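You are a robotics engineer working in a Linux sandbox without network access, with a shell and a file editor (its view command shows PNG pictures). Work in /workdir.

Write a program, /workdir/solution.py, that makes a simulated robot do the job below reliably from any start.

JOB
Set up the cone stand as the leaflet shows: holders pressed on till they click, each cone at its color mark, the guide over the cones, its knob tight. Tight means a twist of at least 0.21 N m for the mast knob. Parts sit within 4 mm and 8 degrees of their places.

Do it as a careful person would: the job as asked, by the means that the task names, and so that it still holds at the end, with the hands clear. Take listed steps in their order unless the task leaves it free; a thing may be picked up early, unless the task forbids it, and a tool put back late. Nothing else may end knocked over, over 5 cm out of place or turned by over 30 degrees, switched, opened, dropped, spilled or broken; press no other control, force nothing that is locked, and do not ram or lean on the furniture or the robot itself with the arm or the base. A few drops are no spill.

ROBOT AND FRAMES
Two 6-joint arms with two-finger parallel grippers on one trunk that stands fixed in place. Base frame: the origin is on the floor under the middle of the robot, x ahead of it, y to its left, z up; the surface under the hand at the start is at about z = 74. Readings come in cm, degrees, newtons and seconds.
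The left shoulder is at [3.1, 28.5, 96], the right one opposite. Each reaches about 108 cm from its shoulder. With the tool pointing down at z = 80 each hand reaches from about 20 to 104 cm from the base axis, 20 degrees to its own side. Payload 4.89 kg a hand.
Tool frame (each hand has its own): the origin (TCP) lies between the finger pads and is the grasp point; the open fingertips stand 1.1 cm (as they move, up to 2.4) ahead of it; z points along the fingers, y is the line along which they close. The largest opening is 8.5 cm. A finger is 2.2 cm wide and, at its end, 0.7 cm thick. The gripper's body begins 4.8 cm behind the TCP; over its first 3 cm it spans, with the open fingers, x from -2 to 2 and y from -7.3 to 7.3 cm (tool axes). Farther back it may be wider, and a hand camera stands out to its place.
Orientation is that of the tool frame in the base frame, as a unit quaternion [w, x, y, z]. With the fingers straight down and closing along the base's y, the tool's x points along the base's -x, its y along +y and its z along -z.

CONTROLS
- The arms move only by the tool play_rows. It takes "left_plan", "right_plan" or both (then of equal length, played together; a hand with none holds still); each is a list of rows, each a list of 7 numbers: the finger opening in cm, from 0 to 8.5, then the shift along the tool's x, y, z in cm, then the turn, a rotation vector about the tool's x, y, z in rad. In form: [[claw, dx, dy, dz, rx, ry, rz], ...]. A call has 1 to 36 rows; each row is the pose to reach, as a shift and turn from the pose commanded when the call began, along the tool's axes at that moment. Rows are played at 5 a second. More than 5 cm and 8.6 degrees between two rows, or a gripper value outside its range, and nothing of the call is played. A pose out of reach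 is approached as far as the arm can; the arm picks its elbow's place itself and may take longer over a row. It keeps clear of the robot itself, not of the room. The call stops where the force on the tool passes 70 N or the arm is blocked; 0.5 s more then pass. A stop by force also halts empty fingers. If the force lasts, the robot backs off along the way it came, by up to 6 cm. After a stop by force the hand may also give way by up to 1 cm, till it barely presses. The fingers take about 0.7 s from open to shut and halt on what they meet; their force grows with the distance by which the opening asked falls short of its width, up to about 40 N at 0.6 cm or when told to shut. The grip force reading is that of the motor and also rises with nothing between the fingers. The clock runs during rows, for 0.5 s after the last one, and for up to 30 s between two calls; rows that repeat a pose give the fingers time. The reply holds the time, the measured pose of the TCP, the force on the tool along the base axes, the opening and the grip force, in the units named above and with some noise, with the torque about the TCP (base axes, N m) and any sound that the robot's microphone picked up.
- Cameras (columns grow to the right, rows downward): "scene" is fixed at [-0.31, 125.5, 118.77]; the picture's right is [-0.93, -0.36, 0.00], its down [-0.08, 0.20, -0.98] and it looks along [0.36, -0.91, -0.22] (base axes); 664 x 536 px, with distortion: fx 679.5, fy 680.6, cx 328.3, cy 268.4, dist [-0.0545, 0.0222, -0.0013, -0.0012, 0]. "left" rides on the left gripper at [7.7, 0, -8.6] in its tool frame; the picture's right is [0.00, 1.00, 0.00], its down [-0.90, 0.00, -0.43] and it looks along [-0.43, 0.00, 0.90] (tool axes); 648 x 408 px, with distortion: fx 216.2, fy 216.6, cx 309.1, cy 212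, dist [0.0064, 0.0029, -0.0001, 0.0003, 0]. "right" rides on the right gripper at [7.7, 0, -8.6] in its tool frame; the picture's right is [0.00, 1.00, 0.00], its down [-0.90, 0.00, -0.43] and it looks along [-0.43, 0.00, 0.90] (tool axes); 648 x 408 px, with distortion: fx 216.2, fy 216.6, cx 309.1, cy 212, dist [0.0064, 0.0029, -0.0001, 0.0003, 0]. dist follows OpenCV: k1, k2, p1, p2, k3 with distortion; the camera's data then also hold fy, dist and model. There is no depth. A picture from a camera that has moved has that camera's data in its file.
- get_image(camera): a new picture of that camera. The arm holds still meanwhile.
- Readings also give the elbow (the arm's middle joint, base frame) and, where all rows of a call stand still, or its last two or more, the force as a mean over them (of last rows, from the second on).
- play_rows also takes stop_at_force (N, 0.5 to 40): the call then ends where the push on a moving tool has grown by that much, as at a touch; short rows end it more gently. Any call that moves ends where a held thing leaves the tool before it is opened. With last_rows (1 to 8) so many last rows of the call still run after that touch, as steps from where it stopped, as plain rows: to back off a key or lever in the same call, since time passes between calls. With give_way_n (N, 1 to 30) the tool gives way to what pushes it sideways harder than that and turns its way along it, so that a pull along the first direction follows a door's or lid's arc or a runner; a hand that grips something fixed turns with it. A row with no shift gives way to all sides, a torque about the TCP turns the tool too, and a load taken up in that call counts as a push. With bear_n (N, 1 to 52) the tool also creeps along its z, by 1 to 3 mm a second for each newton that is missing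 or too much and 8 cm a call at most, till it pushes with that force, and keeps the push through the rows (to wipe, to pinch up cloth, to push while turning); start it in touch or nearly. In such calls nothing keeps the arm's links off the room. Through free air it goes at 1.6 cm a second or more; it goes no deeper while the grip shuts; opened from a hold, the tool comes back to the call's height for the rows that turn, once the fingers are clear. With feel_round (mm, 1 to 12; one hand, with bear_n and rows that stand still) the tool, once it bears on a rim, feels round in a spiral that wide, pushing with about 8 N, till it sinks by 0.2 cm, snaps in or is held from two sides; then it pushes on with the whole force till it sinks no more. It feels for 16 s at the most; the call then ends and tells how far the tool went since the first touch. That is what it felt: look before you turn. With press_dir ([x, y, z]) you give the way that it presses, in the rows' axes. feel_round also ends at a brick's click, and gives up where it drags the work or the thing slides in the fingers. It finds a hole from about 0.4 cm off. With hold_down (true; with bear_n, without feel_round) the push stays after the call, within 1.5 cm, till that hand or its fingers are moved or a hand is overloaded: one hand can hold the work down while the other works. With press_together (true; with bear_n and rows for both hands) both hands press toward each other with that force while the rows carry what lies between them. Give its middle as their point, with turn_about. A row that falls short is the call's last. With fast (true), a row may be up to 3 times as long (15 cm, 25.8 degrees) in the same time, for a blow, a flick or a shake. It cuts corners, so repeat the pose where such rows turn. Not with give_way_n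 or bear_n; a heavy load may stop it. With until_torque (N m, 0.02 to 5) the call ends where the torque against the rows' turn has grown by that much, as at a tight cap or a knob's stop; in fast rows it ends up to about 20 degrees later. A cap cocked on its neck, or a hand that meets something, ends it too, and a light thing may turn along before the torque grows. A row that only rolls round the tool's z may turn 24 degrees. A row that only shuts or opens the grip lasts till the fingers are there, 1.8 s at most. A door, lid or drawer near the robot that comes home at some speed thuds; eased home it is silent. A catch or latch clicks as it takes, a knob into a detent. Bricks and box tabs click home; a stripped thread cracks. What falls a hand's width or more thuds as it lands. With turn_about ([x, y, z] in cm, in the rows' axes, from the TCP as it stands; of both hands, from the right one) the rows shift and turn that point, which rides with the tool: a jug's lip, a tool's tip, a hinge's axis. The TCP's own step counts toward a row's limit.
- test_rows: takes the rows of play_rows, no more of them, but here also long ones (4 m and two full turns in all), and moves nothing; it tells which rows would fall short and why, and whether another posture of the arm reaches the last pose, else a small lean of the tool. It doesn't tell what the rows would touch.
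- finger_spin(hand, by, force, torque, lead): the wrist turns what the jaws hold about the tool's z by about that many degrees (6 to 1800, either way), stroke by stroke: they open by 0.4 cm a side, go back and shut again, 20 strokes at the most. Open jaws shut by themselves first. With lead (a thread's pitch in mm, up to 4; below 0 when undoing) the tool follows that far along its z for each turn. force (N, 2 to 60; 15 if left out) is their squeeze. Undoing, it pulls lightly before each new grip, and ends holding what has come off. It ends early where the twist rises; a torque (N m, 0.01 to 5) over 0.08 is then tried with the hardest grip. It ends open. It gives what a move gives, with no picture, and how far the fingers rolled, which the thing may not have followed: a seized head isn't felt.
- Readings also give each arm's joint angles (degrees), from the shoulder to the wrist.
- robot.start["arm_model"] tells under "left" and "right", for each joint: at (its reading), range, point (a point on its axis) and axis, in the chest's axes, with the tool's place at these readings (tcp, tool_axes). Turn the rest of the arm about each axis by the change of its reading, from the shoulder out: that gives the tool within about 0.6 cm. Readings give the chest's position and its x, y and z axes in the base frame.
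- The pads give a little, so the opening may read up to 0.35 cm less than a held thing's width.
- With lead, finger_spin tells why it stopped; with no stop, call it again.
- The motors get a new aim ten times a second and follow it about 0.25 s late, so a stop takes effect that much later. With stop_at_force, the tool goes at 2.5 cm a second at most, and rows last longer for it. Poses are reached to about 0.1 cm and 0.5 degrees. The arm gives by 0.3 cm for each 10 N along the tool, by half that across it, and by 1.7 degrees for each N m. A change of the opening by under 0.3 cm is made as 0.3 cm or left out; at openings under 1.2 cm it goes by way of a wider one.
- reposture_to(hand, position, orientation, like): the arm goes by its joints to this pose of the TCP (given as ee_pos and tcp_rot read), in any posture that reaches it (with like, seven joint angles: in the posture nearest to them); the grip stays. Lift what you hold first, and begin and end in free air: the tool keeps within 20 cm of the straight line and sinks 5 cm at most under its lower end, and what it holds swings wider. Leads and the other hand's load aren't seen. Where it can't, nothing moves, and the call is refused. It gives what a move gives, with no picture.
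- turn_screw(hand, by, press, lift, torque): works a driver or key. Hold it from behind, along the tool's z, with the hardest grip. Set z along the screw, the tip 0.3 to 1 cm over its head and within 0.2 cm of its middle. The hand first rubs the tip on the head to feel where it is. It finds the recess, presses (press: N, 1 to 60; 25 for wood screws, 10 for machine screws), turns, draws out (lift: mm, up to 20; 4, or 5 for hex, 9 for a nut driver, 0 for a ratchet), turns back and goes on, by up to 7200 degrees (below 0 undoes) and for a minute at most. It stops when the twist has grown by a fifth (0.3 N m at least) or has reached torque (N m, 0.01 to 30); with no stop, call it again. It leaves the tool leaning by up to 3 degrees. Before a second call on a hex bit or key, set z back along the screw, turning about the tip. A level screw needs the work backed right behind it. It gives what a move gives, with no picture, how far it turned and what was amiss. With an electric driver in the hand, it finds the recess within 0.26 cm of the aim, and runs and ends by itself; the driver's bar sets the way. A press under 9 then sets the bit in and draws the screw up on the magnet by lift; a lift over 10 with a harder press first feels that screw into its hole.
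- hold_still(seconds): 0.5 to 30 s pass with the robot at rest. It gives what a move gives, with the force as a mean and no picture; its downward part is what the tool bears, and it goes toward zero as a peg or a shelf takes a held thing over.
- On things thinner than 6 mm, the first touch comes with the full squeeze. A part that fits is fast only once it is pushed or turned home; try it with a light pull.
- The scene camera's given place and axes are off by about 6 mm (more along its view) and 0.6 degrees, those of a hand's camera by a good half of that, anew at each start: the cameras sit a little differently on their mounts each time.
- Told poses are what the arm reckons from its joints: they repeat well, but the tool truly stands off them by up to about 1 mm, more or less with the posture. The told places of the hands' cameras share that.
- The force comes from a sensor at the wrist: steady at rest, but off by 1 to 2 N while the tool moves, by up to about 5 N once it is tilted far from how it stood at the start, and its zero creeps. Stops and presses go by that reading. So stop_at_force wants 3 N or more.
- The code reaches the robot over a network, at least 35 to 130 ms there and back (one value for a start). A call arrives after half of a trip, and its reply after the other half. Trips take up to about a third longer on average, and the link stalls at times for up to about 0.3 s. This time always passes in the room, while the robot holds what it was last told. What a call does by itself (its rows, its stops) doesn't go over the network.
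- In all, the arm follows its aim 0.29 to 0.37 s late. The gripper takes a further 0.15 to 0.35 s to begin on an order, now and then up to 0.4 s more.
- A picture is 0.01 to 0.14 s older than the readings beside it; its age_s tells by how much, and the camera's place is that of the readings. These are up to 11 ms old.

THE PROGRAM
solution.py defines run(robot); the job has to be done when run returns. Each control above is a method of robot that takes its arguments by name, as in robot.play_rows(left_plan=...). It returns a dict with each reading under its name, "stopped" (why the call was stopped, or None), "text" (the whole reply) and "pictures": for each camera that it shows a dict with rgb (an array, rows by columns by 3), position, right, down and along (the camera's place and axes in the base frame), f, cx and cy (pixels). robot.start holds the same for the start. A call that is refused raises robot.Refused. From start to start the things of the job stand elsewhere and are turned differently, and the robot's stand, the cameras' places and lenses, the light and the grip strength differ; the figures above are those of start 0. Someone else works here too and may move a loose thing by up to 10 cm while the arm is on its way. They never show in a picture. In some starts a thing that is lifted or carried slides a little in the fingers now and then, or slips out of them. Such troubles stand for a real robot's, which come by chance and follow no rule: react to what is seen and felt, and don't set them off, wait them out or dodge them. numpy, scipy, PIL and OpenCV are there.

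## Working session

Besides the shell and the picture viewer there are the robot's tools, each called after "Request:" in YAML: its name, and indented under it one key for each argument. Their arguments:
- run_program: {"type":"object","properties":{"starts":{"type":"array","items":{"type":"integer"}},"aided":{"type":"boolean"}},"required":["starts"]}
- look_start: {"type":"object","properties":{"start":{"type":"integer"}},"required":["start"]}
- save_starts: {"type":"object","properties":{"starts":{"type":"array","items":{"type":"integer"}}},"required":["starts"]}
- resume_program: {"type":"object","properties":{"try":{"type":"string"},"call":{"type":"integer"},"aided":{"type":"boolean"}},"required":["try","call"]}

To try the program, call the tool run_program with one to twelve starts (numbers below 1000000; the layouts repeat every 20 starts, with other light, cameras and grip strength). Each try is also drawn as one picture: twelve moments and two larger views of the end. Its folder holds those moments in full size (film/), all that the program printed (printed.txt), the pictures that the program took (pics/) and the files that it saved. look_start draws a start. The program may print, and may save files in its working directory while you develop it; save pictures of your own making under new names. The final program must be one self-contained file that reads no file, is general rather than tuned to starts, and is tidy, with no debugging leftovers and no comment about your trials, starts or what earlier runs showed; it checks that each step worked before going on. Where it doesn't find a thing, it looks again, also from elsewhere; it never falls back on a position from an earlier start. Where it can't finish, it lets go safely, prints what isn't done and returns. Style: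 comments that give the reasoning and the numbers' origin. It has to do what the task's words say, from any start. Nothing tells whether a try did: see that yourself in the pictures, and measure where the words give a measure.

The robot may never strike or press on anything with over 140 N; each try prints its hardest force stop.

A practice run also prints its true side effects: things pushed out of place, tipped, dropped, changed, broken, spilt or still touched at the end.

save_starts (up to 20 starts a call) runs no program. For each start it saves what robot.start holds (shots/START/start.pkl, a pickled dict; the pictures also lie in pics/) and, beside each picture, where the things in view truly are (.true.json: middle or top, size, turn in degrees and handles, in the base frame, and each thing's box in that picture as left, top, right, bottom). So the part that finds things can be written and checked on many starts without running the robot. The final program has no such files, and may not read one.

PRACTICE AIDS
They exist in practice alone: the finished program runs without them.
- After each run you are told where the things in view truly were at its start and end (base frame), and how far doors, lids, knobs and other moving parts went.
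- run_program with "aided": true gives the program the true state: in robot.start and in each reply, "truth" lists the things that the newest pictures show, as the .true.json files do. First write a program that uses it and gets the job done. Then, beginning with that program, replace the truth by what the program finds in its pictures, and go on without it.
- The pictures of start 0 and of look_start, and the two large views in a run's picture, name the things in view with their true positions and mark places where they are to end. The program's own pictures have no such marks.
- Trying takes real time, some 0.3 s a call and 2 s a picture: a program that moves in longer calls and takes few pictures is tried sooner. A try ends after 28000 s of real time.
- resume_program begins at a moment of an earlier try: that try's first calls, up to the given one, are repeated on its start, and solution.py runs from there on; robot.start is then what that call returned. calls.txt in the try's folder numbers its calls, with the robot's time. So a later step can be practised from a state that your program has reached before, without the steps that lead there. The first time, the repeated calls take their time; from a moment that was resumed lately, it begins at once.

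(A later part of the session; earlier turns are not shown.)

```bash
cd /workdir; python3 -c "
from PIL import Image, ImageDraw
import glob
S=(220, 222, 223, 224, 225, 228, 229, 214, 215, 217, 219, 261)
w,h=648,300
o=Image.new('RGB',(3*w,4*h))
for i,s in enumerate(S):
    f=sorted(glob.glob(f'runs/056_start{s}/pics/*.png'))[-1]
    im=Image.open(f).convert('RGB').crop((0,40,648,340)); ImageDraw.Draw(im).text((5,5),f,fill=(255,255,0))
    o.paste(im,((i%3)*w,(i//3)*h))
o.save('/tmp/last12.png')
"; sed -n 1335,1905p solution.py
```

```text
def slant(tool):
    """The cost of a hand that doesn't point straight down; near level, or one finger under the other, won't do."""
    tilt = 180 - tool.tilt
    return tilt / 50 + (tilt / 70) ** 2 if tilt < 73 and abs(tool.R[2, 1]) < 0.75 else np.inf


class Workplace:
    """Both hands over the board: getting about, looking, picking up and setting down."""

    def __init__(self, robot):
        self.hands = [Hand(robot, "left"), Hand(robot, "right")]
        self.scene = None
        self.marks = None   # the colours of the base's four marks
        self.failed = []    # tool poses at which a grip didn't work out

    def held(self, hand):
        return next((part for part in self.scene.parts if part.carrier is hand), None)

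    def nearest_hand(self, point):
        return min(self.hands, key=lambda hand: flat(point - hand.shoulder))

    # ------------------------------------------------------------ getting about

    def park(self, hand):
        goal = self.scene.berth(hand.outward)
        if np.linalg.norm(hand.pose.p - goal.p) > 2:
            self.travel(hand, goal, alone=False)

    def way_out(self, hand, tool, opening, part=None, grip=None):
        """The pose from which the hand can rise freely: the tool's own, unless the guide or a cone is over it."""
        def gap_along(tools):
            return min(self.scene.clearance(hand, tools, opening, part, grip))

        aside = [3 * Z + turn(Z, a) @ X * distance for distance in (5, 10) for a in range(0, 360, 45)]
        now = gap_along([tool])
        enough = min(2 * now, now, 0.5) - 0.1   # a part that stands in a hole has a gap below zero
        for out in (tool.shifted(shift) for shift in (0 * Z, -5 * tool.up, -10 * tool.up, -16 * tool.up, *aside)):
            above = out.shifted(Z * max(self.scene.board.p[2] + STAND_TOP + 3 - out.p[2], 0))
            if hand.reaches(out, stretch=0.995) and gap_along(line(tool, out, 1.5) + line(out, above, 2)) > enough:
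                return out
        return None

    def travel(self, hand, goal, alone=True):
        """Up, over and down, no higher than it takes to clear everything: what slips then hasn't far to fall."""
        for other in self.hands:
            if alone and other is not hand:
                self.park(other)
        part = self.held(hand)
        load = (hand.width, part, part.local) if part else (max(hand.width, hand.opening),)

        def over(pose, z):   # far out, the arm can't lift as high as near its shoulder
            raised = (pose.shifted(Z * rise) for rise in np.arange(z - pose.p[2], 0, -1.0))
            return next((tool for tool in raised if hand.reaches(tool, stretch=0.994)), pose)

        first = self.way_out(hand, hand.pose, *load) or hand.pose.shifted(-10 * hand.pose.up)
        last = self.way_out(hand, goal, *load)
        if not last:
            raise Trouble(f"no free way down for the {hand.side} hand")
        lowest = min(first.p[2], last.p[2])
        if flat(goal.p - hand.pose.p) > 3 and (not part or self.scene.one(BASE).lost):
            # An empty hand crosses above all, in case something has been moved into its way.
            lowest = self.scene.ceiling(always=True) + (part.kind.top if part else 0)
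        bends = (0, 0), (-4, 0), (4, 0), (-8, 0), (8, 0), (-16, 0), (0, -12 * hand.outward)   # the last: off the wall
        for z, bend in itertools.product(lowest + np.arange(0, 40.0), bends):
            a, b = over(first, z), over(last, z)
            via = between(a, b, 0.5)
            via = via.shifted((*bend, max(z - via.p[2], 0)))
            inward = via.p[0] - self.scene.board.p[0]
            if part and (bend[0] < 0 and inward < -6 or bend[0] > 0 and inward > 12):
                continue   # a part that fell there could roll off the table, or under the leaflet
            stops = [a, via, b] if any(bend) else [a, b]
            tools = [a] + [tool for start, end in zip(stops, stops[1:]) for tool in line(start, end, 1.5)]
            sags = (0, 0.8) if part else (0,)   # a part that slides down a little in the fingers still has to pass
            gaps = (min(self.scene.clearance(hand, [tool.shifted(-sag * Z) for tool in tools], *load)) for sag in sags)
            # The gap asked for covers the errors of the measured places and the corners that the arm cuts.
            if hand.reaches(*tools[1:], stretch=0.995) and all(least > 0.9 for least in gaps):
                for stop in (first, *stops, last, goal):
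                    if np.linalg.norm(stop.p - hand.pose.p) > 0.3 or stop is b:
                        hand.move(stop, 2.0 if part else 3.5)   # gently with a load
                return
        raise Trouble(f"no free way for the {hand.side} hand")

    def look_from(self, hand, place, yaw=0.0, lean=0.0):
        """A picture with the TCP at that place, or as near to it as the hand gets freely."""
        place = np.append(place[:2], max(place[2], self.scene.ceiling() - 1))
        ways = np.array([unit((hand.shoulder - place) * (1, 1, 0)), Z, -hand.outward * Y])   # back, up and inward
        for steps in sorted(itertools.product(range(0, 30, 3), range(0, 24, 3), range(0, 24, 4)), key=sum):
            tool = Pose(place + steps @ ways, tool_axes(yaw, lean))
            if hand.reaches(tool) and min(self.scene.clearance(hand, [tool], 8.5)) > 2:
                self.travel(hand, tool)
                return hand.look()
        raise Trouble(f"no place for the {hand.side} hand to look from")

    def look_at(self, points, count):
        """Pictures that together tell most about where the points are: unhidden, from near and from all sides."""
        scene, middle = self.scene, points.mean(0)
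        hand, options = self.nearest_hand(middle), []
        shifts = [0 * X] + [turn(Z, a) @ X * distance for distance in (9, 18) for a in range(0, 360, 45)]
        for shift, rise, yaw in itertools.product(shifts, (-1, 9), (0, 80, -80)):
            tool = Pose((*(middle + shift)[:2], scene.ceiling() + rise), tool_axes(yaw))
            if hand.reaches(tool) and min(scene.clearance(hand, [tool], 8.5)) > 2 and self.way_out(hand, tool, 8.5):
                view = hand.view_from(tool)
                rays = points - view.camera.p
                weight = view.shows(points, scene.screens() + scene.room) / np.sum(rays ** 2, 1)
                # A picture tells a point's place across its ray, the better the nearer it is.
                across = np.eye(3) - unit(rays)[:, None] * unit(rays)[..., None]
                options.append((tool, weight[:, None, None] * across))
        if len(options) < count:
            return [self.look_from(hand, middle + 9 * y * Y) for y in (1, 0, -1)]
        known, tools = 2e-5 * np.eye(3), []
        for _ in range(count):
            tool, told = options.pop(np.argmax([np.cbrt(np.linalg.det(known + told)).sum() for _, told in options]))
            known, tools = known + told, tools + [tool]
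        views = []
        for tool in sorted(tools, key=lambda tool: (round(heading(tool)), tool.p[1])):
            self.travel(hand, tool)
            views.append(hand.look())
        return views

    # ------------------------------------------------------------ finding the parts

    def survey(self):
        """Finds the board, calibrates both hand cameras on it and finds the parts."""
        for x, z in ((58, 110), (45, 115), (68, 115)):   # 35 cm over the table the two cameras see all that is in reach
            for hand in self.hands:
                hand.move(Pose((x, 24 * hand.outward, z), DOWN))
            board = find_board([hand.look() for hand in self.hands])
            if board:
                break
        else:
            raise Impasse("the board wasn't found")
        self.scene, regions, views = Scene(board), [], []
        for hand in self.hands:
            views.append(self.calibrate_camera(hand))
            regions.append(self.look_over(hand, 0))
        self.scene.find_leaflet(views + [near for _, _, (near, _, _) in regions])
        if not self.scene.take_stock(KIT, regions, enough=GOOD):
            self.restock()

    def calibrate_camera(self, hand):
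        """Finds the error of the camera's mount from the base and the guide, seen under rolls and tilts.

        Returns the first picture, which shows the middle of the board and what is behind it.
        """
        scene = self.scene
        parts = base, _ = scene.one(BASE), scene.one(GUIDE)
        before = None if base.lost else base.pose
        for attempt in range(4):
            for part in parts:
                part.lose()
            first = self.look_from(hand, scene.board @ (4, 5 * attempt * hand.outward, 28))
            if not scene.take_stock((BASE, GUIDE), [(scene.board.p, (20, 22), [first])], 2 if attempt else 1, GOOD):
                continue
            views = [self.look_from(hand, scene.board @ (x, 0, 19), yaw, lean)
                     for yaw, lean, x in ((0, -20, -1), (80, 0, -3), (0, 25, -6), (-80, 0, -3), (0, 0, -1))]
            things = [(part.kind.shape, Belief(part.pose, (1, 1, 0.3, 0.05, 0.05, 2))) for part in parts]
            mount, poses = calibrate(views, things)
            scores = [agreement(part.kind.shape, pose, [view]) for part, pose in zip(parts, poses) for view in views]
            if min(scores) > FAIR:   # else one of the two was moved between the pictures
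                break
        else:
            raise Impasse("the base and the guide weren't both found")
        hand.mount = mount
        # The arms disagree by about 1 mm; the second one takes the first one's frame.
        if before and np.linalg.norm(poses[0].p - before.p) < 0.4:
            hand.bias = poses[0].p - before.p
            hand.pose = hand.pose.shifted(-hand.bias)
        for part, pose in zip(parts, poses):
            part.put(pose.shifted(-hand.bias))
        scene.board.p[2] = base.pose.p[2]
        scene.blocks[GUIDE] = GUIDE.blocks, parts[1].pose
        beside_digit = -1.5, -1.2, -0.9, 0.9, 1.2, 1.5
        patch = np.array([(MARK_X + x, y, PLATE_TOP) for x in (-0.3, 0, 0.3) for y in beside_digit])
        self.marks = [colour_at(poses[0] @ (patch + y * Y), views, ()) for y in PIN_Y]
        first.camera = first.told.shifted(-hand.bias) @ mount
        return first

    def look_over(self, hand, shift):
        """Three pictures of the hand's half of the board, as a region to search in."""
        board = self.scene.board
        views = [self.look_from(hand, board @ (x + shift, y * hand.outward, z))
                 for x, y, z in ((-3, 17, 25), (3, 29, 33), (-3, 40, 25))]
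        return board @ (0, 24 * hand.outward, 0), (22 + abs(shift), 26 + abs(shift)), views

    def look_round(self, place):
        """Pictures of what lies round a place, as a region to search in."""
        points = place + np.array([(x, y, 0) for x in range(-12, 13, 3) for y in range(-12, 13, 3)])
        points[:, 2] = np.minimum(self.scene.ground(points, KNOB), self.scene.board.p[2] + PLATE_TOP) + 1
        return place, (16, 16), self.look_at(points, 4)

    def restock(self, place=None, kinds=KIT):
        """After a change: checks the loose parts round that place and looks for the lost ones, further and further."""
        scene = self.scene
        for shift in (0, 8, -8) if place is None else (None, 0, 8, -8):
            if shift is None:
                regions = [self.look_round(place)]
            else:
                regions = [self.look_over(hand, shift) for hand in self.hands]
            for part in scene.known():
                middle, half, views = min(regions, key=lambda region: flat(region[0] - part.middle))
                near = not part.carrier and (np.abs(part.middle - middle)[:2] < half).all()
                if near and scene.shows(part, views) and scene.track(part, views) < FAIR:
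                    part.lose()
            if scene.take_stock(kinds, regions):
                return
        raise Impasse("not found: " + ", ".join(part.kind.name for part in scene.parts if part.lost))

    # ------------------------------------------------------------ choosing a grip

    def least_lift(self, hand, part, pose, tool, width):
        """How much higher than the grip asks the hand has to stay, to keep its fingertips off what lies below."""
        lift = 0.0
        while lift < 1.5:
            raised = tool.shifted(Z * lift)
            lack = 0.12 - min(min(self.scene.clearance(hand, [raised], width + more, part)) for more in (0, 1.2))
            if lack < 0.01:
                tips = pose.inv() @ raised @ [(0, 0, fingertip(width) - 0.5)]   # the pads' last half cm must hold it
                return lift if part.kind.shape.gap(tips)[0] < 0 else 0.0
            lift += max(lack, 0.15)
        return 0.0

    def best_turn(self, hand, part, pose, tool_in_part, width, mounting=False, picking=False):
        """(cost, tool in the part's frame): the part's like turn that suits the hand best at that pose.

        A slanted or rolled hand, a stretched arm, little room and a grip that failed before all add to the cost.
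        """
        kind, scene, choice = part.kind, self.scene, (np.inf, None)
        rise, stretch = (kind.clear + 2, 0.975) if mounting else (4, 0.988)
        likes = [pose @ like @ tool_in_part for like in kind.turns]
        likes = [(slant(tool) + abs(heading(tool)) / 200, tool) for tool in likes]
        for cost, tool in sorted(likes, key=lambda item: item[0]):
            if cost >= choice[0]:
                break
            if not hand.reaches(tool, stretch=stretch):
                continue
            if picking:
                lift = self.least_lift(hand, part, pose, tool, width)
                failures = sum(flat(tool.p - old.p) < 1.5 and tool.R[:, 1] @ old.R[:, 1] > 0.9 for old in self.failed)
                cost += lift + 1.5 * failures
                tool = tool.shifted(Z * lift)
            tools = [tool, tool.shifted(Z * rise / 2), tool.shifted(Z * rise), tool.shifted(-4 * tool.up)]
            if mounting and kind is KNOB:   # it has to be turned as well
                tools += [pose @ Pose(R=turn(Z, a)) @ pose.inv() @ tool for a in (-45, 45)]
            if hand.reaches(*tools, stretch=stretch):
                room, things = scene.clearance(hand, tools, width + 1.2, part)
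                stretched = max(hand.wrist(tool)[1] for tool in tools)
                cost += max(1.2 - things, 0) + np.interp(stretched, (0.8, 0.95, 1), (0, 0.45, 1.6))
                free = cost < choice[0] and room > 0.05
                free = free and min(things, scene.clearance(hand, [tool], width, part)[1]) > 0.1
                above = [tools[2], tools[3].shifted(Z * rise)]   # there it needs the room that travel asks for
                free = free and scene.clearance(hand, above, width + 2, part)[0] > 1.2
                if free and all(self.way_out(hand, tool, width + 1.2, part) for tool in tools[2:4]):
                    choice = cost, pose.inv() @ tool
        return choice

    def plan(self, part, start, goal, mounting=False):
< truncated lines 257-306 >
...if then < cost - 1.5 else []
            if options:
                return best(options)[1:]
        return None

    # ------------------------------------------------------------ picking up and setting down

    def confirm(self, part):
        """Looks whether a loose part is still in its place, as someone may have moved it; returns the pictures."""
        if part.pose.tilt > 5:
            views = self.look_at(part.middle + 1.1 * (part.pose @ part.kind.shape.hull - part.middle), 3)
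        else:
            hand = self.nearest_hand(part.middle)
            views = [self.look_from(hand, part.pose @ (0, 0, part.kind.top + 11) + 7 * hand.outward * Y)]
        if self.scene.track(part, views) < (FAINT if len(views) > 1 else FAIR):
            self.scene.miss(part)
            raise Trouble("it isn't where it was")
        return views

    def pick(self, part, views, hand, tool, width):
        """Grips a loose part with the tool at that pose in its frame, looking again on the way."""
        scene, kind = self.scene, part.kind
        planned = part.squared @ tool
        room, things = scene.clearance(hand, [planned, planned.shifted(-2 * planned.up)], width + 2, part)
        hand.opening = width + (2.0 if room > 0.05 and things > 0.3 else 1.2)
        self.travel(hand, planned.shifted(-max(kind.top - kind.tips + 1.5, 4) * planned.up))
        for final in (False, True):
            views = [hand.look()] + ([] if final else views)
            scene.track(part, views)
            latest = views[:1]
            if scene.shows(part, latest) and agreement(kind.shape, part.pose, latest, scene.screens(part)) < FAINT:
                scene.miss(part)
                raise Trouble("it was gone when the hand got there")
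            likes = [like @ tool for like in kind.turns]
            tool = max(likes, key=lambda tool: np.sum((part.squared @ tool).R * planned.R))
            grasp = part.squared @ tool
            if flat(grasp.p - planned.p) > 1.2 or angle(grasp.up, planned.up) > 8:
                raise Trouble("it lies otherwise than it seemed from afar")
            if not final:
                hand.move(grasp.shifted(grasp.up * ((hand.pose.p - grasp.p) @ grasp.up)))
                self.failed.append(grasp)
                hand.feel(grasp.p - hand.pose.p, 8)
                if np.linalg.norm(grasp.p - hand.pose.p) > 0.5:
                    raise Trouble("the fingers met something on their way round it")
        if flat(grasp.p - hand.pose.p) > 0.12:
            hand.move(Pose((*grasp.p[:2], hand.pose.p[2]), grasp.R))
        hand.jaws(0)
        if abs(hand.width - width) > 0.45:   # the pads give by up to 0.35
            if hand.width < 0.5:
                scene.miss(part)
            raise Trouble(f"the fingers shut to {hand.width} cm, not to {width}")
        self.failed.pop()
        hand.gripped, part.home = hand.width, part.pose
        # The pads centre the part and turn it square to themselves.
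        pad, square_on = tool @ (0, 0, fingertip(width) - 1.1), hand.pose.inv() @ part.squared
        R = swing(square_on.R @ tool.R[:, 1], Y) @ square_on.R
        part.put(hand.pose @ Pose((square_on @ pad) * (1, 0, 1) - R @ pad, R), hand)

    def check_grip(self, hand, part, view):
        """Measures the held part anew. It can slide along the pads and swing between them.

        One picture tells distance poorly, so a slide is believed only where it agrees clearly better.
        """
        if not hand.holds():
            raise Trouble("it has left the fingers")
        shape, pad = part.kind.shape.off_foot, part.local.inv() @ (0, 0, fingertip(hand.width) - 1.1)
        fast = Belief(part.pose, (0.02, 0.02, 0.02, 0.4, 0.1, 1), hand.pose.R, pad)
        loose = Belief(part.pose, (0.2, 0.02, 0.5, 0.4, 4, 1), hand.pose.R, pad)
        poses = [fit(shape, fast, [view], reaches=(3, 2, 1.5)),
                 fit(shape, loose, [view], reaches=(16, 12, 10, 8, *REACHES))]
        poses += [fit(shape, loose, [view], start=part.pose.shifted(-slide * Z)) for slide in (0.5, 1, 1.5)]
        fits = [(agreement(shape, pose, [view]) - 0.1 * (pose is not poses[0]), pose) for pose in poses]
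        score, pose = best(fits)
        if score < FAINT:
            raise Trouble("it has swung in the fingers")
        part.put(pose, hand)

    def let_go(self, hand, part):
        hand.jaws(hand.width + 1.2)
        hand.move(hand.pose.shifted(-max(part.kind.top - part.kind.tips + 2, 4) * hand.pose.up), 2)

    def set_down(self, hand, part, pose):
        """Lowers the held part to that pose by feel, and lets it go."""
        _, grip = self.best_turn(hand, part, pose.shifted(2 * HOVER), part.local.inv(), hand.width)
        self.travel(hand, (pose @ (grip or part.local.inv())).shifted(3.5 * Z))
        self.check_grip(hand, part, hand.look())
        now, then = ((at @ part.kind.shape.hull)[:, 2].min() for at in (part.pose, pose))
        hand.feel(-Z * (now - then + 2), 4)
        part.put(part.pose)
        self.let_go(hand, part)

    def drag(self, part):
        """Draws a part that no finger fits beside towards the open, with the shut fingertips pressed on its top."""
        scene, shape, pose = self.scene, part.kind.shape, part.pose
        points, others = pose @ shape.hull, scene.screens(part) + scene.room[2:]
        starts = pose @ np.unique([at.p for at, _ in part.kind.spare], axis=0) + 20 * Z
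        tops = starts - np.outer(shape.entry(pose.inv() @ starts, np.tile(-20 * Z @ pose.R, (len(starts), 1))), 20 * Z)
        options = []
        for shift in (3.5 * turn(Z, a) @ X for a in range(0, 360, 30)):
            gaps = [gap(points + t * shift, others + scene.room[:1]).min() for t in np.linspace(0, 1, 6)]
            if min(gaps) < gaps[0] - 0.3 or shift[0] < -0.1 and points[:, 0].min() < scene.board.p[0] - 10:
                continue   # it would run into something, or near the table's edge
            roomy = np.minimum(gap(points + shift, others), 4).mean()
            for top, yaw, lean in itertools.product(tops, range(-90, 91, 45), range(-40, 41, 20)):
                R = tool_axes(yaw, lean)   # the tips' lowest edge is set on it; a little behind, as what rolls lags
                tool = Pose(top - shift / 8 - R @ (-1.1 * np.sign(np.round(R[2, 0], 3)), 0, fingertip(0)), R)
                merit = roomy - slant(tool) - abs(yaw) / 300 - flat(top - points.mean(0)) / 5
                options += [(merit - flat(top - hand.shoulder) / 100, hand, tool, shift) for hand in self.hands]
        for _, hand, tool, shift in sorted(options, key=lambda option: -option[0]):
            tools = [tool.shifted(step) for step in (0 * Z, shift / 2, shift, 3 * Z, shift + 3 * Z)]
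            free = hand.reaches(*tools, stretch=0.988) and min(scene.clearance(hand, tools, 0, part)) > 0.4
            if free and all(self.way_out(hand, tool, 0) for tool in tools[3:]):
                break
        else:
            raise Trouble("there is no room to grip it or to draw it out")
        hand.jaws(0)
        self.travel(hand, tools[3])
        force = max(hand.force[2] + 7, 1)   # tilted, the wrist reads some N in free air
        hand.feel(-3.6 * Z, 4)
        hand.press(force, [hand.pose] * 6 + line(hand.pose, hand.pose.shifted(shift), 0.25))
        hand.move(hand.pose.shifted(3 * Z), 1.5)
        hand.jaws(8.5 if scene.clearance(hand, [hand.pose], 8.5)[1] > 1 else 1.5)
        part.put(pose.shifted(0.75 * shift))

    def fetch(self, part, seat):
        """Grips a loose part so that it can be taken to its seat; returns the hand.

        A fallen part is first stood up, or laid down another way round, where that gives a better grip.
        """
        for _ in range(6):
            views = self.confirm(part)
            cost, *plan = self.plan(part, part.squared, seat, True)
            awkward = cost > 9 or part.pose.tilt > 40 and part.kind not in (MAST, ROD)
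            detour = awkward and self.better_rest(part, seat, cost)
            if detour:
                (_, hand, *grip), pose = detour
                self.pick(part, views, hand, *grip)
                self.set_down(hand, part, pose)
            elif cost == np.inf:
                self.drag(part)
            else:
                self.pick(part, views, *plan)
                return plan[0]
        raise Trouble("there is no free grip on it")

    def free_hands(self):
        """After trouble: puts back what is still held, and draws the fingers out of what is not."""
        for hand in self.hands:
            part = self.held(hand)
            if part and hand.holds():
                try:
                    self.failed.append(part.home @ part.local.inv())
                    hand.move(hand.pose.shifted(4 * Z), 2)
                    self.set_down(hand, part, part.home)
                except Trouble:
                    if self.held(hand) and hand.holds():
                        hand.feel(-40 * Z, 3)   # no way back: down onto whatever is below
            if self.held(hand):
                part.lose()
                hand.wait(2)   # what fell may still be rolling
            shut = hand.opening == 0
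            hand.jaws(max(hand.opening, min(hand.width + 1.3, 8.5)))
            if shut or self.scene.clearance(hand, [hand.pose], hand.opening)[1] < 1.5:
                hand.play(line(hand.pose, hand.pose.shifted(-5 * hand.pose.up), 2))   # as far as the arm reaches


# ---------------------------------------------------------------- putting the stand together

# Offsets to try in turn when a part misses its mouth: the fits forgive about 1 mm.
PECKS = [np.zeros(3)] + [turn(Z, a) @ X * 0.13 * ring for ring in (1, 2, 3) for a in range(0, 360, 60 // ring)]
ATTEMPTS = 10   # for each part


class Job(Workplace):
    def seat_pose(self, part, target, seat):
        """Where the part is to go: in line with the mouth of its target, which may lean in its play."""
        mouth = target.pose @ (seat + Z * part.kind.mouth)
        up = unit(mouth - self.scene.one(BASE).pose @ (SOCKET_X, 0, PLATE_TOP)) if part.kind is KNOB else Z
        return Pose(mouth - up * part.kind.mouth, swing(Z, up) @ turn(Z, target.pose.yaw))

    def measure(self, part, views):
        """Measures a part of the stand anew, after all that it rests on; returns the agreement, None if hidden."""
        scene, shape = self.scene, part.kind.shape
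        if part.carrier:
            self.measure(part.carrier, views)
            play = 0.05 if part.kind is HOLDER else 1.5
            belief = Belief(part.carrier.pose @ part.seat, (0.1, 0.1, 0.03, play, play, 3))
        else:
            belief = Belief(part.pose, (0.5, 0.5, 0.02, 0.05, 0.05, 2))
        screens = [(other.kind.shape, other.pose) for other in scene.known() if other is not part]
        if not scene.shows(part, views):
            return None

        def fitted(start):
            pose = fit(shape, belief, views, screens, (9, *REACHES), start)
            return agreement(shape, pose, views, screens), pose

        score, pose = fitted(part.pose)
        # The guide's long bar swings further in its play than a fit reaches; so may the base, if it is nudged.
        if part.kind is GUIDE or part.kind is BASE and score < GOOD:
            ways = [Pose(R=belief.pose.R @ turn(Z, a)) for a in range(-10, 11, 2)]
            other, at = fitted(next(search(shape, ways, belief.pose.p, (1, 1), views, screens)))
            if other > max(score, GOOD if part.kind is BASE else 0):
                score, pose = other, at
        if score < FAINT or pose.tilt > 6:
            return 0
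        if part.kind is not HOLDER:   # the base tells a holder's place better than the holder does
            part.put(pose, part.carrier)
        return score

    def in_place(self, hand, part):
        """Whether the part is seen on its seat: from where the hand is, else from the sides."""
        above = part.pose @ (0, 0, part.kind.top + 9)
        for shifts in ((), ((0, 6, 0), (0, -6, 0)), ((5, 0, 4), (-5, 0, 4))):
            views = [self.look_from(hand, above + shift) for shift in shifts] or [hand.look()]
            if (self.measure(part, views) or 0) > (FAIR if shifts else GOOD):
                if part.kind is MAST and not self.scene.check_ends(part, views):
                    raise Trouble("it is upside down")
                return True
        return False

    def join(self, hand, part, target, seat):
        """Brings the held part into the mouth of its target; returns the force that the wrist read in free air."""
        kind = part.kind
        _, grip = self.best_turn(hand, part, self.seat_pose(part, target, seat), part.local.inv(), hand.width, True)
        if grip is None:
            raise Trouble("its place is out of reach")
        like = grip @ part.local

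        def over(height, side=(0, 0, 0)):
            pose = self.seat_pose(part, target, seat)
            return (pose @ like @ part.local.inv()).shifted(pose.up * height + side)

        for tries, offset in enumerate(PECKS):
            if tries % 4 == 0:
                # What is held hides the wobbly top of the mast, so that is seen from both sides first.
                views = []
                for side in (-4, 4, 0) if target.kind in (MAST, ROD, GUIDE) else (0,):
                    tool = over(kind.clear + 1.5, side * over(0).R[:, 1])
                    room = min(self.scene.clearance(hand, [tool], hand.width, part, part.local))
                    if not side or hand.reaches(tool, stretch=0.99) and room > 1:
                        self.travel(hand, tool)
                        views.append(hand.look())
                self.check_grip(hand, part, views[-1])
                if self.measure(target.carrier if kind is CONE else target, views) == 0:
                    self.scene.one(BASE).lose()
                    raise Trouble("the stand isn't where it was")
            hand.move(over(kind.clear + 0.3, offset), 2)
            free = hand.force
            force = 15 if kind is HOLDER else 5   # a holder drags on its pin; the other parts drop in freely
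            hand.feel(over(kind.mouth - 1, offset).p - hand.pose.p, force)
            sunk = over(kind.mouth).p[2] - hand.pose.p[2]
            if not hand.holds():
                raise Trouble("it has left the fingers")
            if sunk > 0.3:
                return free
            hand.move(hand.pose.shifted(Z * (kind.clear + 0.3 - kind.mouth + sunk)), 1)
        raise Trouble("it doesn't go in")

    def press_home(self, hand, part, seat, free):
        """Pushes the part down to its seat (a pose), harder if need be (44 N at most); a holder has to click."""
        kind = part.kind
        hand.clicked = False
        hand.feel(-Z * (part.pose.p[2] - seat.p[2] - 0.3), kind.push)
        for force in (kind.push, kind.push, 1.2 * kind.push + 2, 1.4 * kind.push + 4):
            rows = int(7 + 5 * max(part.pose.p[2] - seat.p[2], 0))   # a second more for each cm left
```

View /tmp/last12.png

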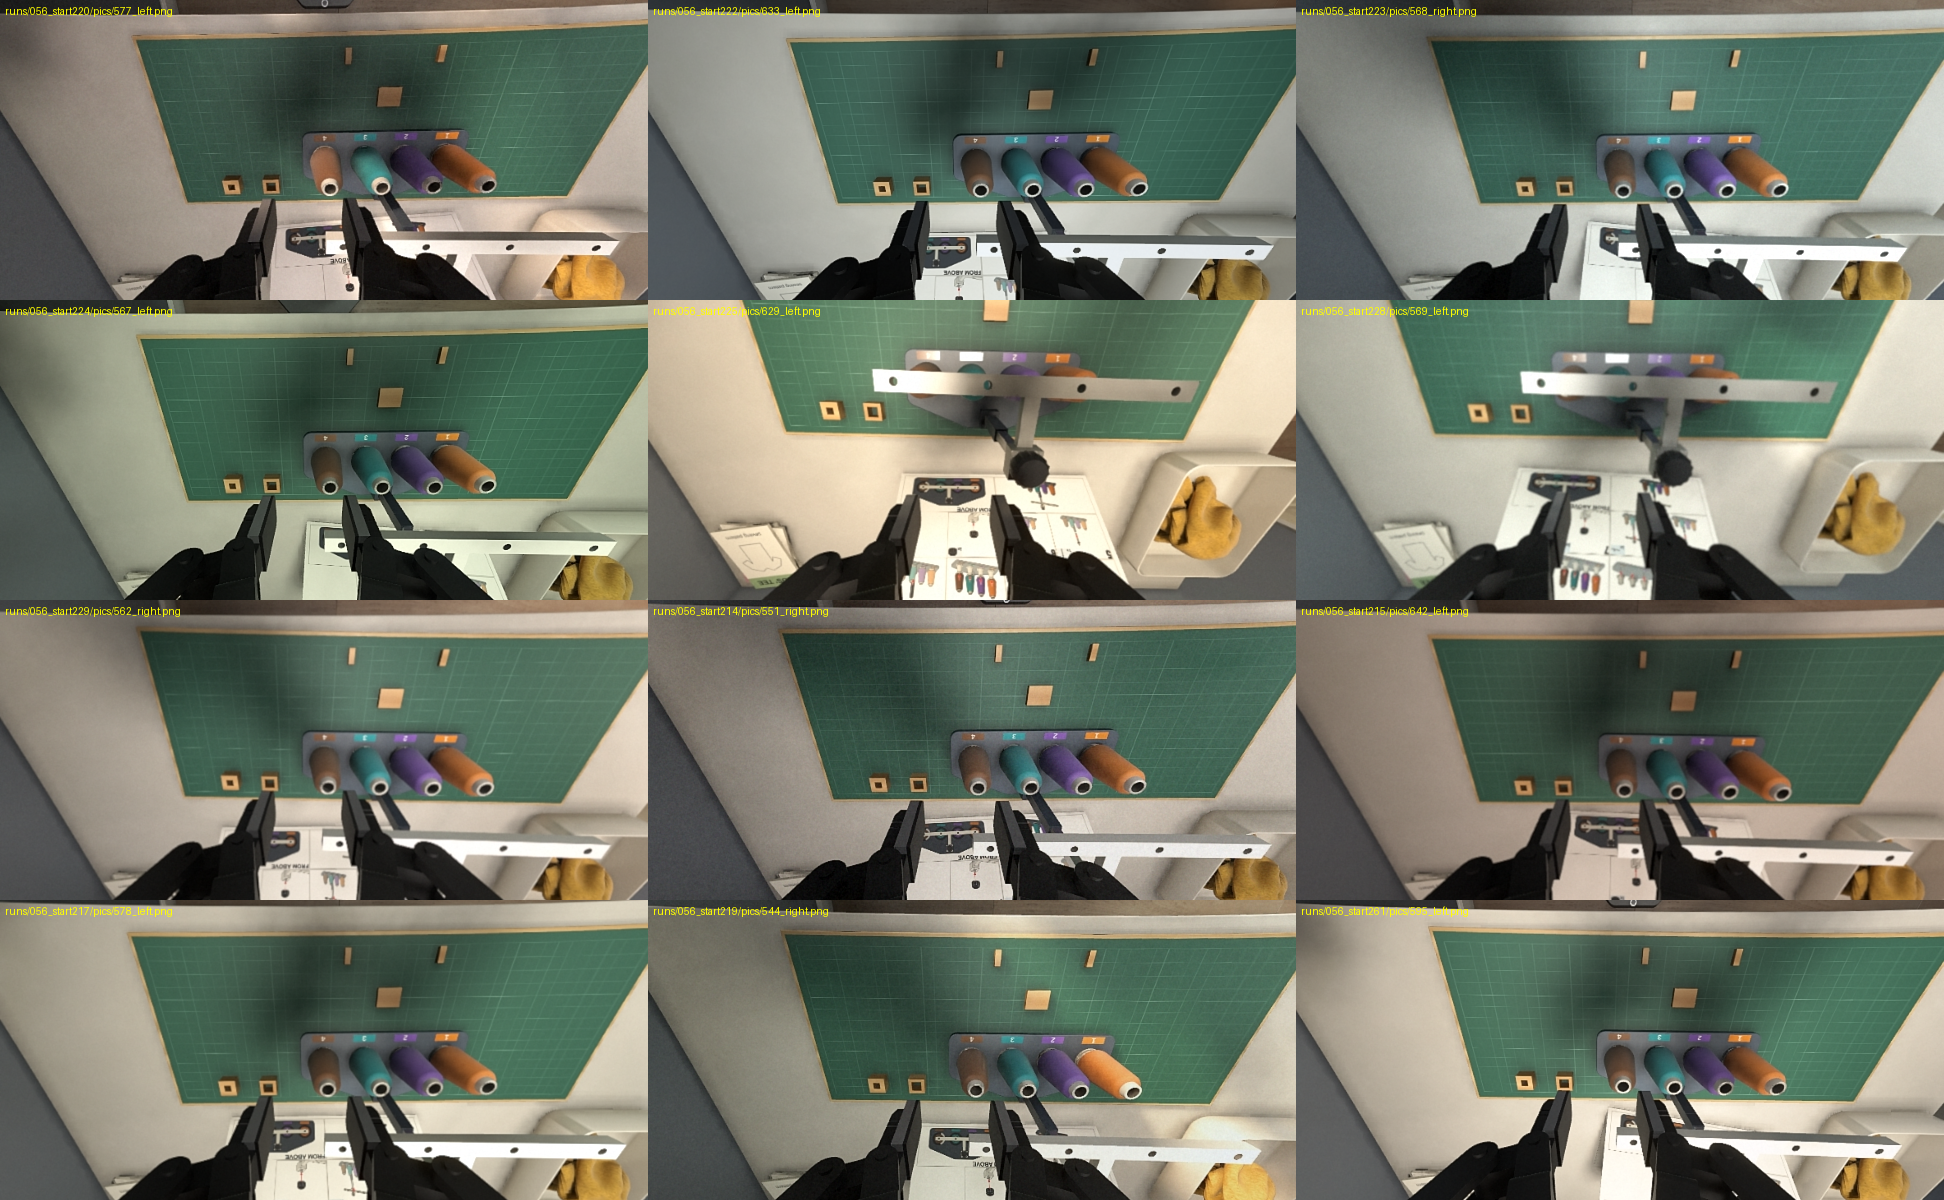

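View /workdir/runs/056_start222/film.png

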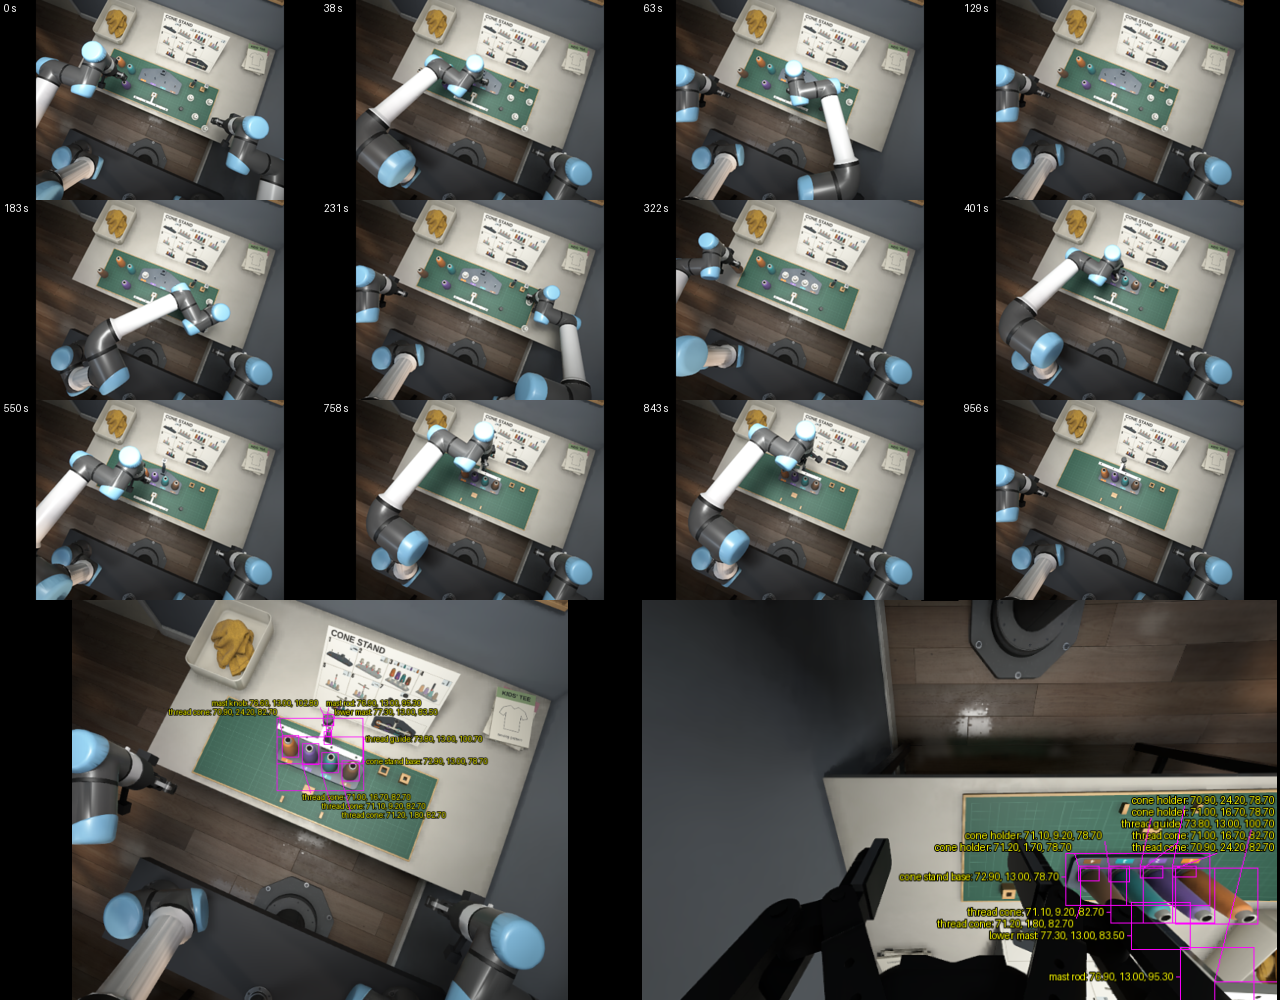

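```bash
cd /workdir; ls dev; cat dev/build.sh dev/final.sh; sed -n 1590,1646p solution.py; grep -n "GUIDE = " -B12 -A16 solution.py; grep -n "def clearance" -A48 solution.py
```

```text
build.sh
cal0.pkl
dv.py
e1.py
e2.py
e3.py
e4.py
e5.py
e6.py
e7.py
e8.py
feat.py
final.sh
k1.py
k2.py
k3.py
k4.py
k5.py
k6.py
k7.py
k8.py
m0.py
m1.py
m2.py
m3.py
m4.py
m5.py
m5lib.py
m6.py
p1_geom.py
p2_models.py
p3_vision.py
p4_hand.py
p5_scene.py
p6_job.py
pk.py
rp.py
sheet.py
sub.py
t1.py
t10.py
t11.py
t12.py
t13.py
t2.py
t3.py
t4.py
t5.py
t6.py
t7.py
t8.py
t9.py
x_drop.py
x_drop2.py
x_hand.py
x_log.py
xlib.py
#!/bin/sh
cd /workdir/dev; cat p1_geom.py p2_models.py p3_vision.py p4_hand.py p5_scene.py p6_job.py "$@" > ../solution.py; python3 -m pyflakes ../solution.py 2>/dev/null | head; python3 -m py_compile ../solution.py
#!/bin/sh
cd /workdir/dev
python3 - <<'PY'
import re
parts = [''.join(l for l in open(f) if '# DEV' not in l).strip('\n') for f in
         ('p1_geom.py', 'p2_models.py', 'p3_vision.py', 'p4_hand.py', 'p5_scene.py', 'p6_job.py')]
open('../solution.py', 'w').write('\n\n\n'.join(parts) + '\n')
PY
python3 -m py_compile ../solution.py; rm -rf ../__pycache__
    def plan(self, part, start, goal, mounting=False):
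        """(cost, hand, tool in the part's frame, width) of the best grip that is free at both poses of the part."""
        def least(hold):
            slants = [[slant(pose @ like @ hold[1]) for like in part.kind.turns] for pose in (start, goal)]
            return hold[0] + np.min(slants, 1).sum()

        # A part that is gripped off its axis would swing in the fingers when it is pushed home.
        holds = [hold for hold in part.kind.holds if hold[0] <= 1 or not mounting]
        choice = (np.inf, None, None, None)
        for bound, (extra, tool, width) in sorted(((least(hold), hold) for hold in holds), key=lambda item: item[0]):
            for hand in self.hands if bound < choice[0] else ():
                cost, grip = self.best_turn(hand, part, start, tool, width, picking=True)
                if cost < choice[0]:
                    cost += extra + 0.25 * (hand is not self.nearest_hand(start.p))
                    cost += self.best_turn(hand, part, goal, grip, width, mounting)[0]
                    choice = min(choice, (cost, hand, grip, width), key=lambda item: item[0])
        return choice

    def better_rest(self, part, seat, cost):
        """(plan, pose) to set a fallen part down on the way to its seat, or None.

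        The mast and the rod are only laid elsewhere, if that is well under the cost of taking them there at once.
        The others are stood up; where no grip allows that, they are first laid where one does. As a last resort
        a part is lifted out as it lies, and left to settle in the open.
        """
        scene, kind = self.scene, part.kind
        others = scene.screens(part)
        spots = scene.board @ [(x, y, 0) for x in range(-6, 7, 3) for y in range(-33, 34, 3)]
        roomy = np.minimum(gap(spots + 0.5 * Z, others), 12)
        merit = roomy - flat(spots - part.middle) / 10 - np.abs(spots[:, 0] - 58) / 10
        chosen = []
        for spot in spots[np.argsort(-merit)]:   # roomy, near and in easy reach
            if len(chosen) < 3 and all(flat(spot - other) > 8 for other in chosen):
                chosen.append(spot)
        standing = {MAST: (), ROD: (), GUIDE: (0, 80, -80)}.get(kind, (0,))
        stages = [[kind.resting(0, a) for a in standing]]
        stages += [[kind.resting(tilt, a) for a in range(0, 360, 45)] for tilt in kind.lying]
        stages += [[kind.lowered(turn(Z, a) @ part.squared.R) for a in range(0, 360, 45)]] if cost == np.inf else []
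        for (stage, ways), spot in itertools.product(enumerate(stages), chosen):
            options = []
            for pose in (way.shifted(spot) for way in ways):
                if gap(pose @ kind.shape.hull, others).min() <= 1:
                    continue
                plan = self.plan(part, part.squared, pose.shifted(HOVER))
                if plan[0] < np.inf and stage > len(kind.lying):
                    options.append((-plan[0], plan, pose))
                elif plan[0] < np.inf:
                    goals = [way.shifted(spot + HOVER) for way in stages[stage - 1]] if stage else []
                    onward = [self.plan(part, pose, goal)[0] + 3 for goal in goals]
                    then = min(onward) if goals else self.plan(part, pose, seat, True)[0]
                    options += [(-plan[0] - 2 * then, plan, pose)] if then < cost - 1.5 else []
            if options:
                return best(options)[1:]
        return None

    # ------------------------------------------------------------ picking up and setting down

963-              clear=6.0, mouth=6.0, push=28)
964-CONE = Kind("cone", cone_shape(), CONE_TOP, lying=(95,),
965-            tips=7.7, width=4.25, spare=[(Pose(5.5 * Z), 4.95)],
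966-            clear=5.6, mouth=5.5, push=8)
967-MAST = Kind("mast", mast_shape(), MAST_TOP, period=90, blocks=UPRIGHT_BLOCK,
968-            spines=[[(0.89, 0.89, z) for z in (0, MAST_TOP)]], bore=(MAST_TOP, 0.5, 0.25, 0.75),
969-            tips=10.7, width=1.8, spare=[(Pose(z * Z), 1.8) for z in (2, 4.5, 7, 9.5)],
970-            clear=3.0, mouth=3.0, push=20)
971-ROD = Kind("rod", rod_shape(), ROD_TOP, period=90, blocks=UPRIGHT_BLOCK, lying=(86.5,),
972-           spines=[[(0.59, 0.59, z) for z in (0, ROD_SHOULDER)]],
973-           tips=12.45, width=1.2, spare=[(Pose(z * Z), 1.2) for z in (2, 4.5, 7, 9.5)],
974-           clear=3.0, mouth=3.0, push=20)
975:GUIDE = Kind("guide", guide_shape(), HUB_TOP, period=360, rest=GUIDE_REST, blocks=GUIDE_BLOCKS, lying=(-90, -170),
976-             spines=[[(x - SOCKET_X, y, z) for y in (-12.8, 12.8)] for x in (-0.8, 0.8) for z in (0, BAR_TOP)],
977-             tips=0.3, width=2.8,
978-             spare=[(Pose(1.1 * Z), 2.8)] + [(Pose((-SOCKET_X, y, 0.6), R), width) for y in (-11, -7, -3, 3, 7, 11)
979-                                             for R, width in ((turn(Z, 90), 1.6), (turn(X, 90), BAR_TOP))],
980-             clear=3.4, mouth=2.1, push=8)
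981-KNOB = Kind("knob", knob_shape(), KNOB_TOP, bore=(0, 0.25, 0.08, 0.65),
982-            tips=0.35, width=2.95, spare=[(Pose(0.8 * Z), 2.95), (Pose(0.9 * Z, turn(X, 90)), KNOB_TOP)],
983-            clear=1.2, mouth=1.2)
984-KIT = {BASE: 1, GUIDE: 1, CONE: 4, MAST: 1, ROD: 1, HOLDER: 4, KNOB: 1}   # large before small: they hide things
985-BOARD, LEAFLET = board_shape(), leaflet_shape()
986-WAITING_HAND = block_shape(-32, 2, rectangle(-7, 12, -8, 8))
987-# Agreement: a right fit reaches 0.6 to 0.9, less on the pale table; the mat's grid alone gives up to 0.3.
988-SURE, GOOD, FAIR, FAINT = 0.7, 0.6, 0.45, 0.33
989-ROUGHLY = (1, 1, 0.5, 10, 10, 10)   # cm and degrees by which a guess at a fallen part may be off
990-TILTS = [turn(Z, a) @ turn(Y, tilt) for tilt in range(0, 181, 30) for a in (range(0, 360, 45) if tilt % 180 else [0])]
991-
1126:    def clearance(self, hand, tools, opening, part=None, grip=None):
1127-        """The least gaps to the room and to all but part, of the hand at these poses, with part at grip if given."""
1128-        balls = hand_balls(opening)
1129-        if grip:
1130-            balls = np.vstack([balls, np.pad(grip @ part.kind.shape.hull, ((0, 0), (0, 1)))])
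1131-        points = np.vstack([np.vstack([tool @ balls[:, :3], hand.forearm(tool)]) for tool in tools])
1132-        radii = np.tile(np.append(balls[:, 3], FOREARM_RADII), len(tools))
1133-        room = self.room + [(WAITING_HAND, self.berth(-hand.outward))]
1134-        return tuple((gap(points, things) - radii).min() for things in (room, self.screens(part)))
1135-
1136-    def solids(self, kind, but=None):
1137-        """All that a part of that kind can rest on; the mast and the rod go into their blocks."""
1138-        own = self.blocks.get(kind) if kind in (MAST, ROD) else None
1139-        return [thing for thing in self.room + self.screens(but) if thing is not own]
1140-
1141-    def ground(self, points, kind, but=None):
1142-        """The height of what lies under the points, looking down from below the mounted guide."""
1143-        starts = np.c_[points[:, :2], np.full(len(points), self.board.p[2] + 20)]
1144-        rays = np.tile(-30 * Z, (len(points), 1))
1145-        shares = [shape.entry(pose.inv() @ starts, rays @ pose.R) for shape, pose in self.solids(kind, but)]
1146-        return starts[:, 2] - 30 * np.min(shares, 0) + 0.015
1147-
1148-    def settler(self, kind, middle, half, propped):
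1149-        """A function that lowers a part onto what lies round the middle; for use with search."""
1150-        cell, corner = 0.25, middle[:2] - half - 12
1151-        cells = np.moveaxis(np.mgrid[:2 * (half[0] + 12) / cell, :2 * (half[1] + 12) / cell], 0, -1)
1152-        heights = self.ground(corner + cell * cells.reshape(-1, 2), kind).reshape(cells.shape[:2])
1153-        heights = minimum_filter(heights, 3)   # so that a part which lies against another isn't lifted onto it
1154-
1155-        def index(xy):
1156-            return np.round(xy[..., :2] / cell).astype(int) @ (heights.shape[1], 1)
1157-
1158-        def settle(way, places):
1159-            centre, axis = way @ (0, 0, kind.top / 2), np.cross(Z, way.up)
1160-            under, z = index(places - (*corner, 0))[..., None], []
1161-            for rock in (0, -8, 8) if propped else (0,):
1162-                points = (way @ kind.shape.hull - centre) @ turn(axis, rock).T + centre
1163-                points = points[points[:, 2] < centre[2] + 1]
1164-                z.append((heights.take(under + index(points), mode="clip") - points[:, 2]).max(-1))
1165-            return np.where(z[0] <= np.min(z, 0), z[0], np.nan)   # it is propped only where rocking won't lower it
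1166-        return settle
1167-
1168-    def could_rest(self, kind, pose, but=None, slack=0.5):
1169-        """Whether a part would touch something there, and share room with nothing."""
1170-        others = self.solids(kind, but)
1171-        touches = gap(pose @ kind.shape.hull, others).min() < 0.6 + kind.rest
1172-        points = pose @ np.vstack([kind.shape.hull, np.outer((0.25, 0.5, 0.75), Z * kind.top)])
1173-        hollow = HOLDER.shape if kind is CONE else None   # a cone may have dropped over a holder
1174-        return touches and gap(points, [thing for thing in others if thing[0] is not hollow]).min() > -slack
```

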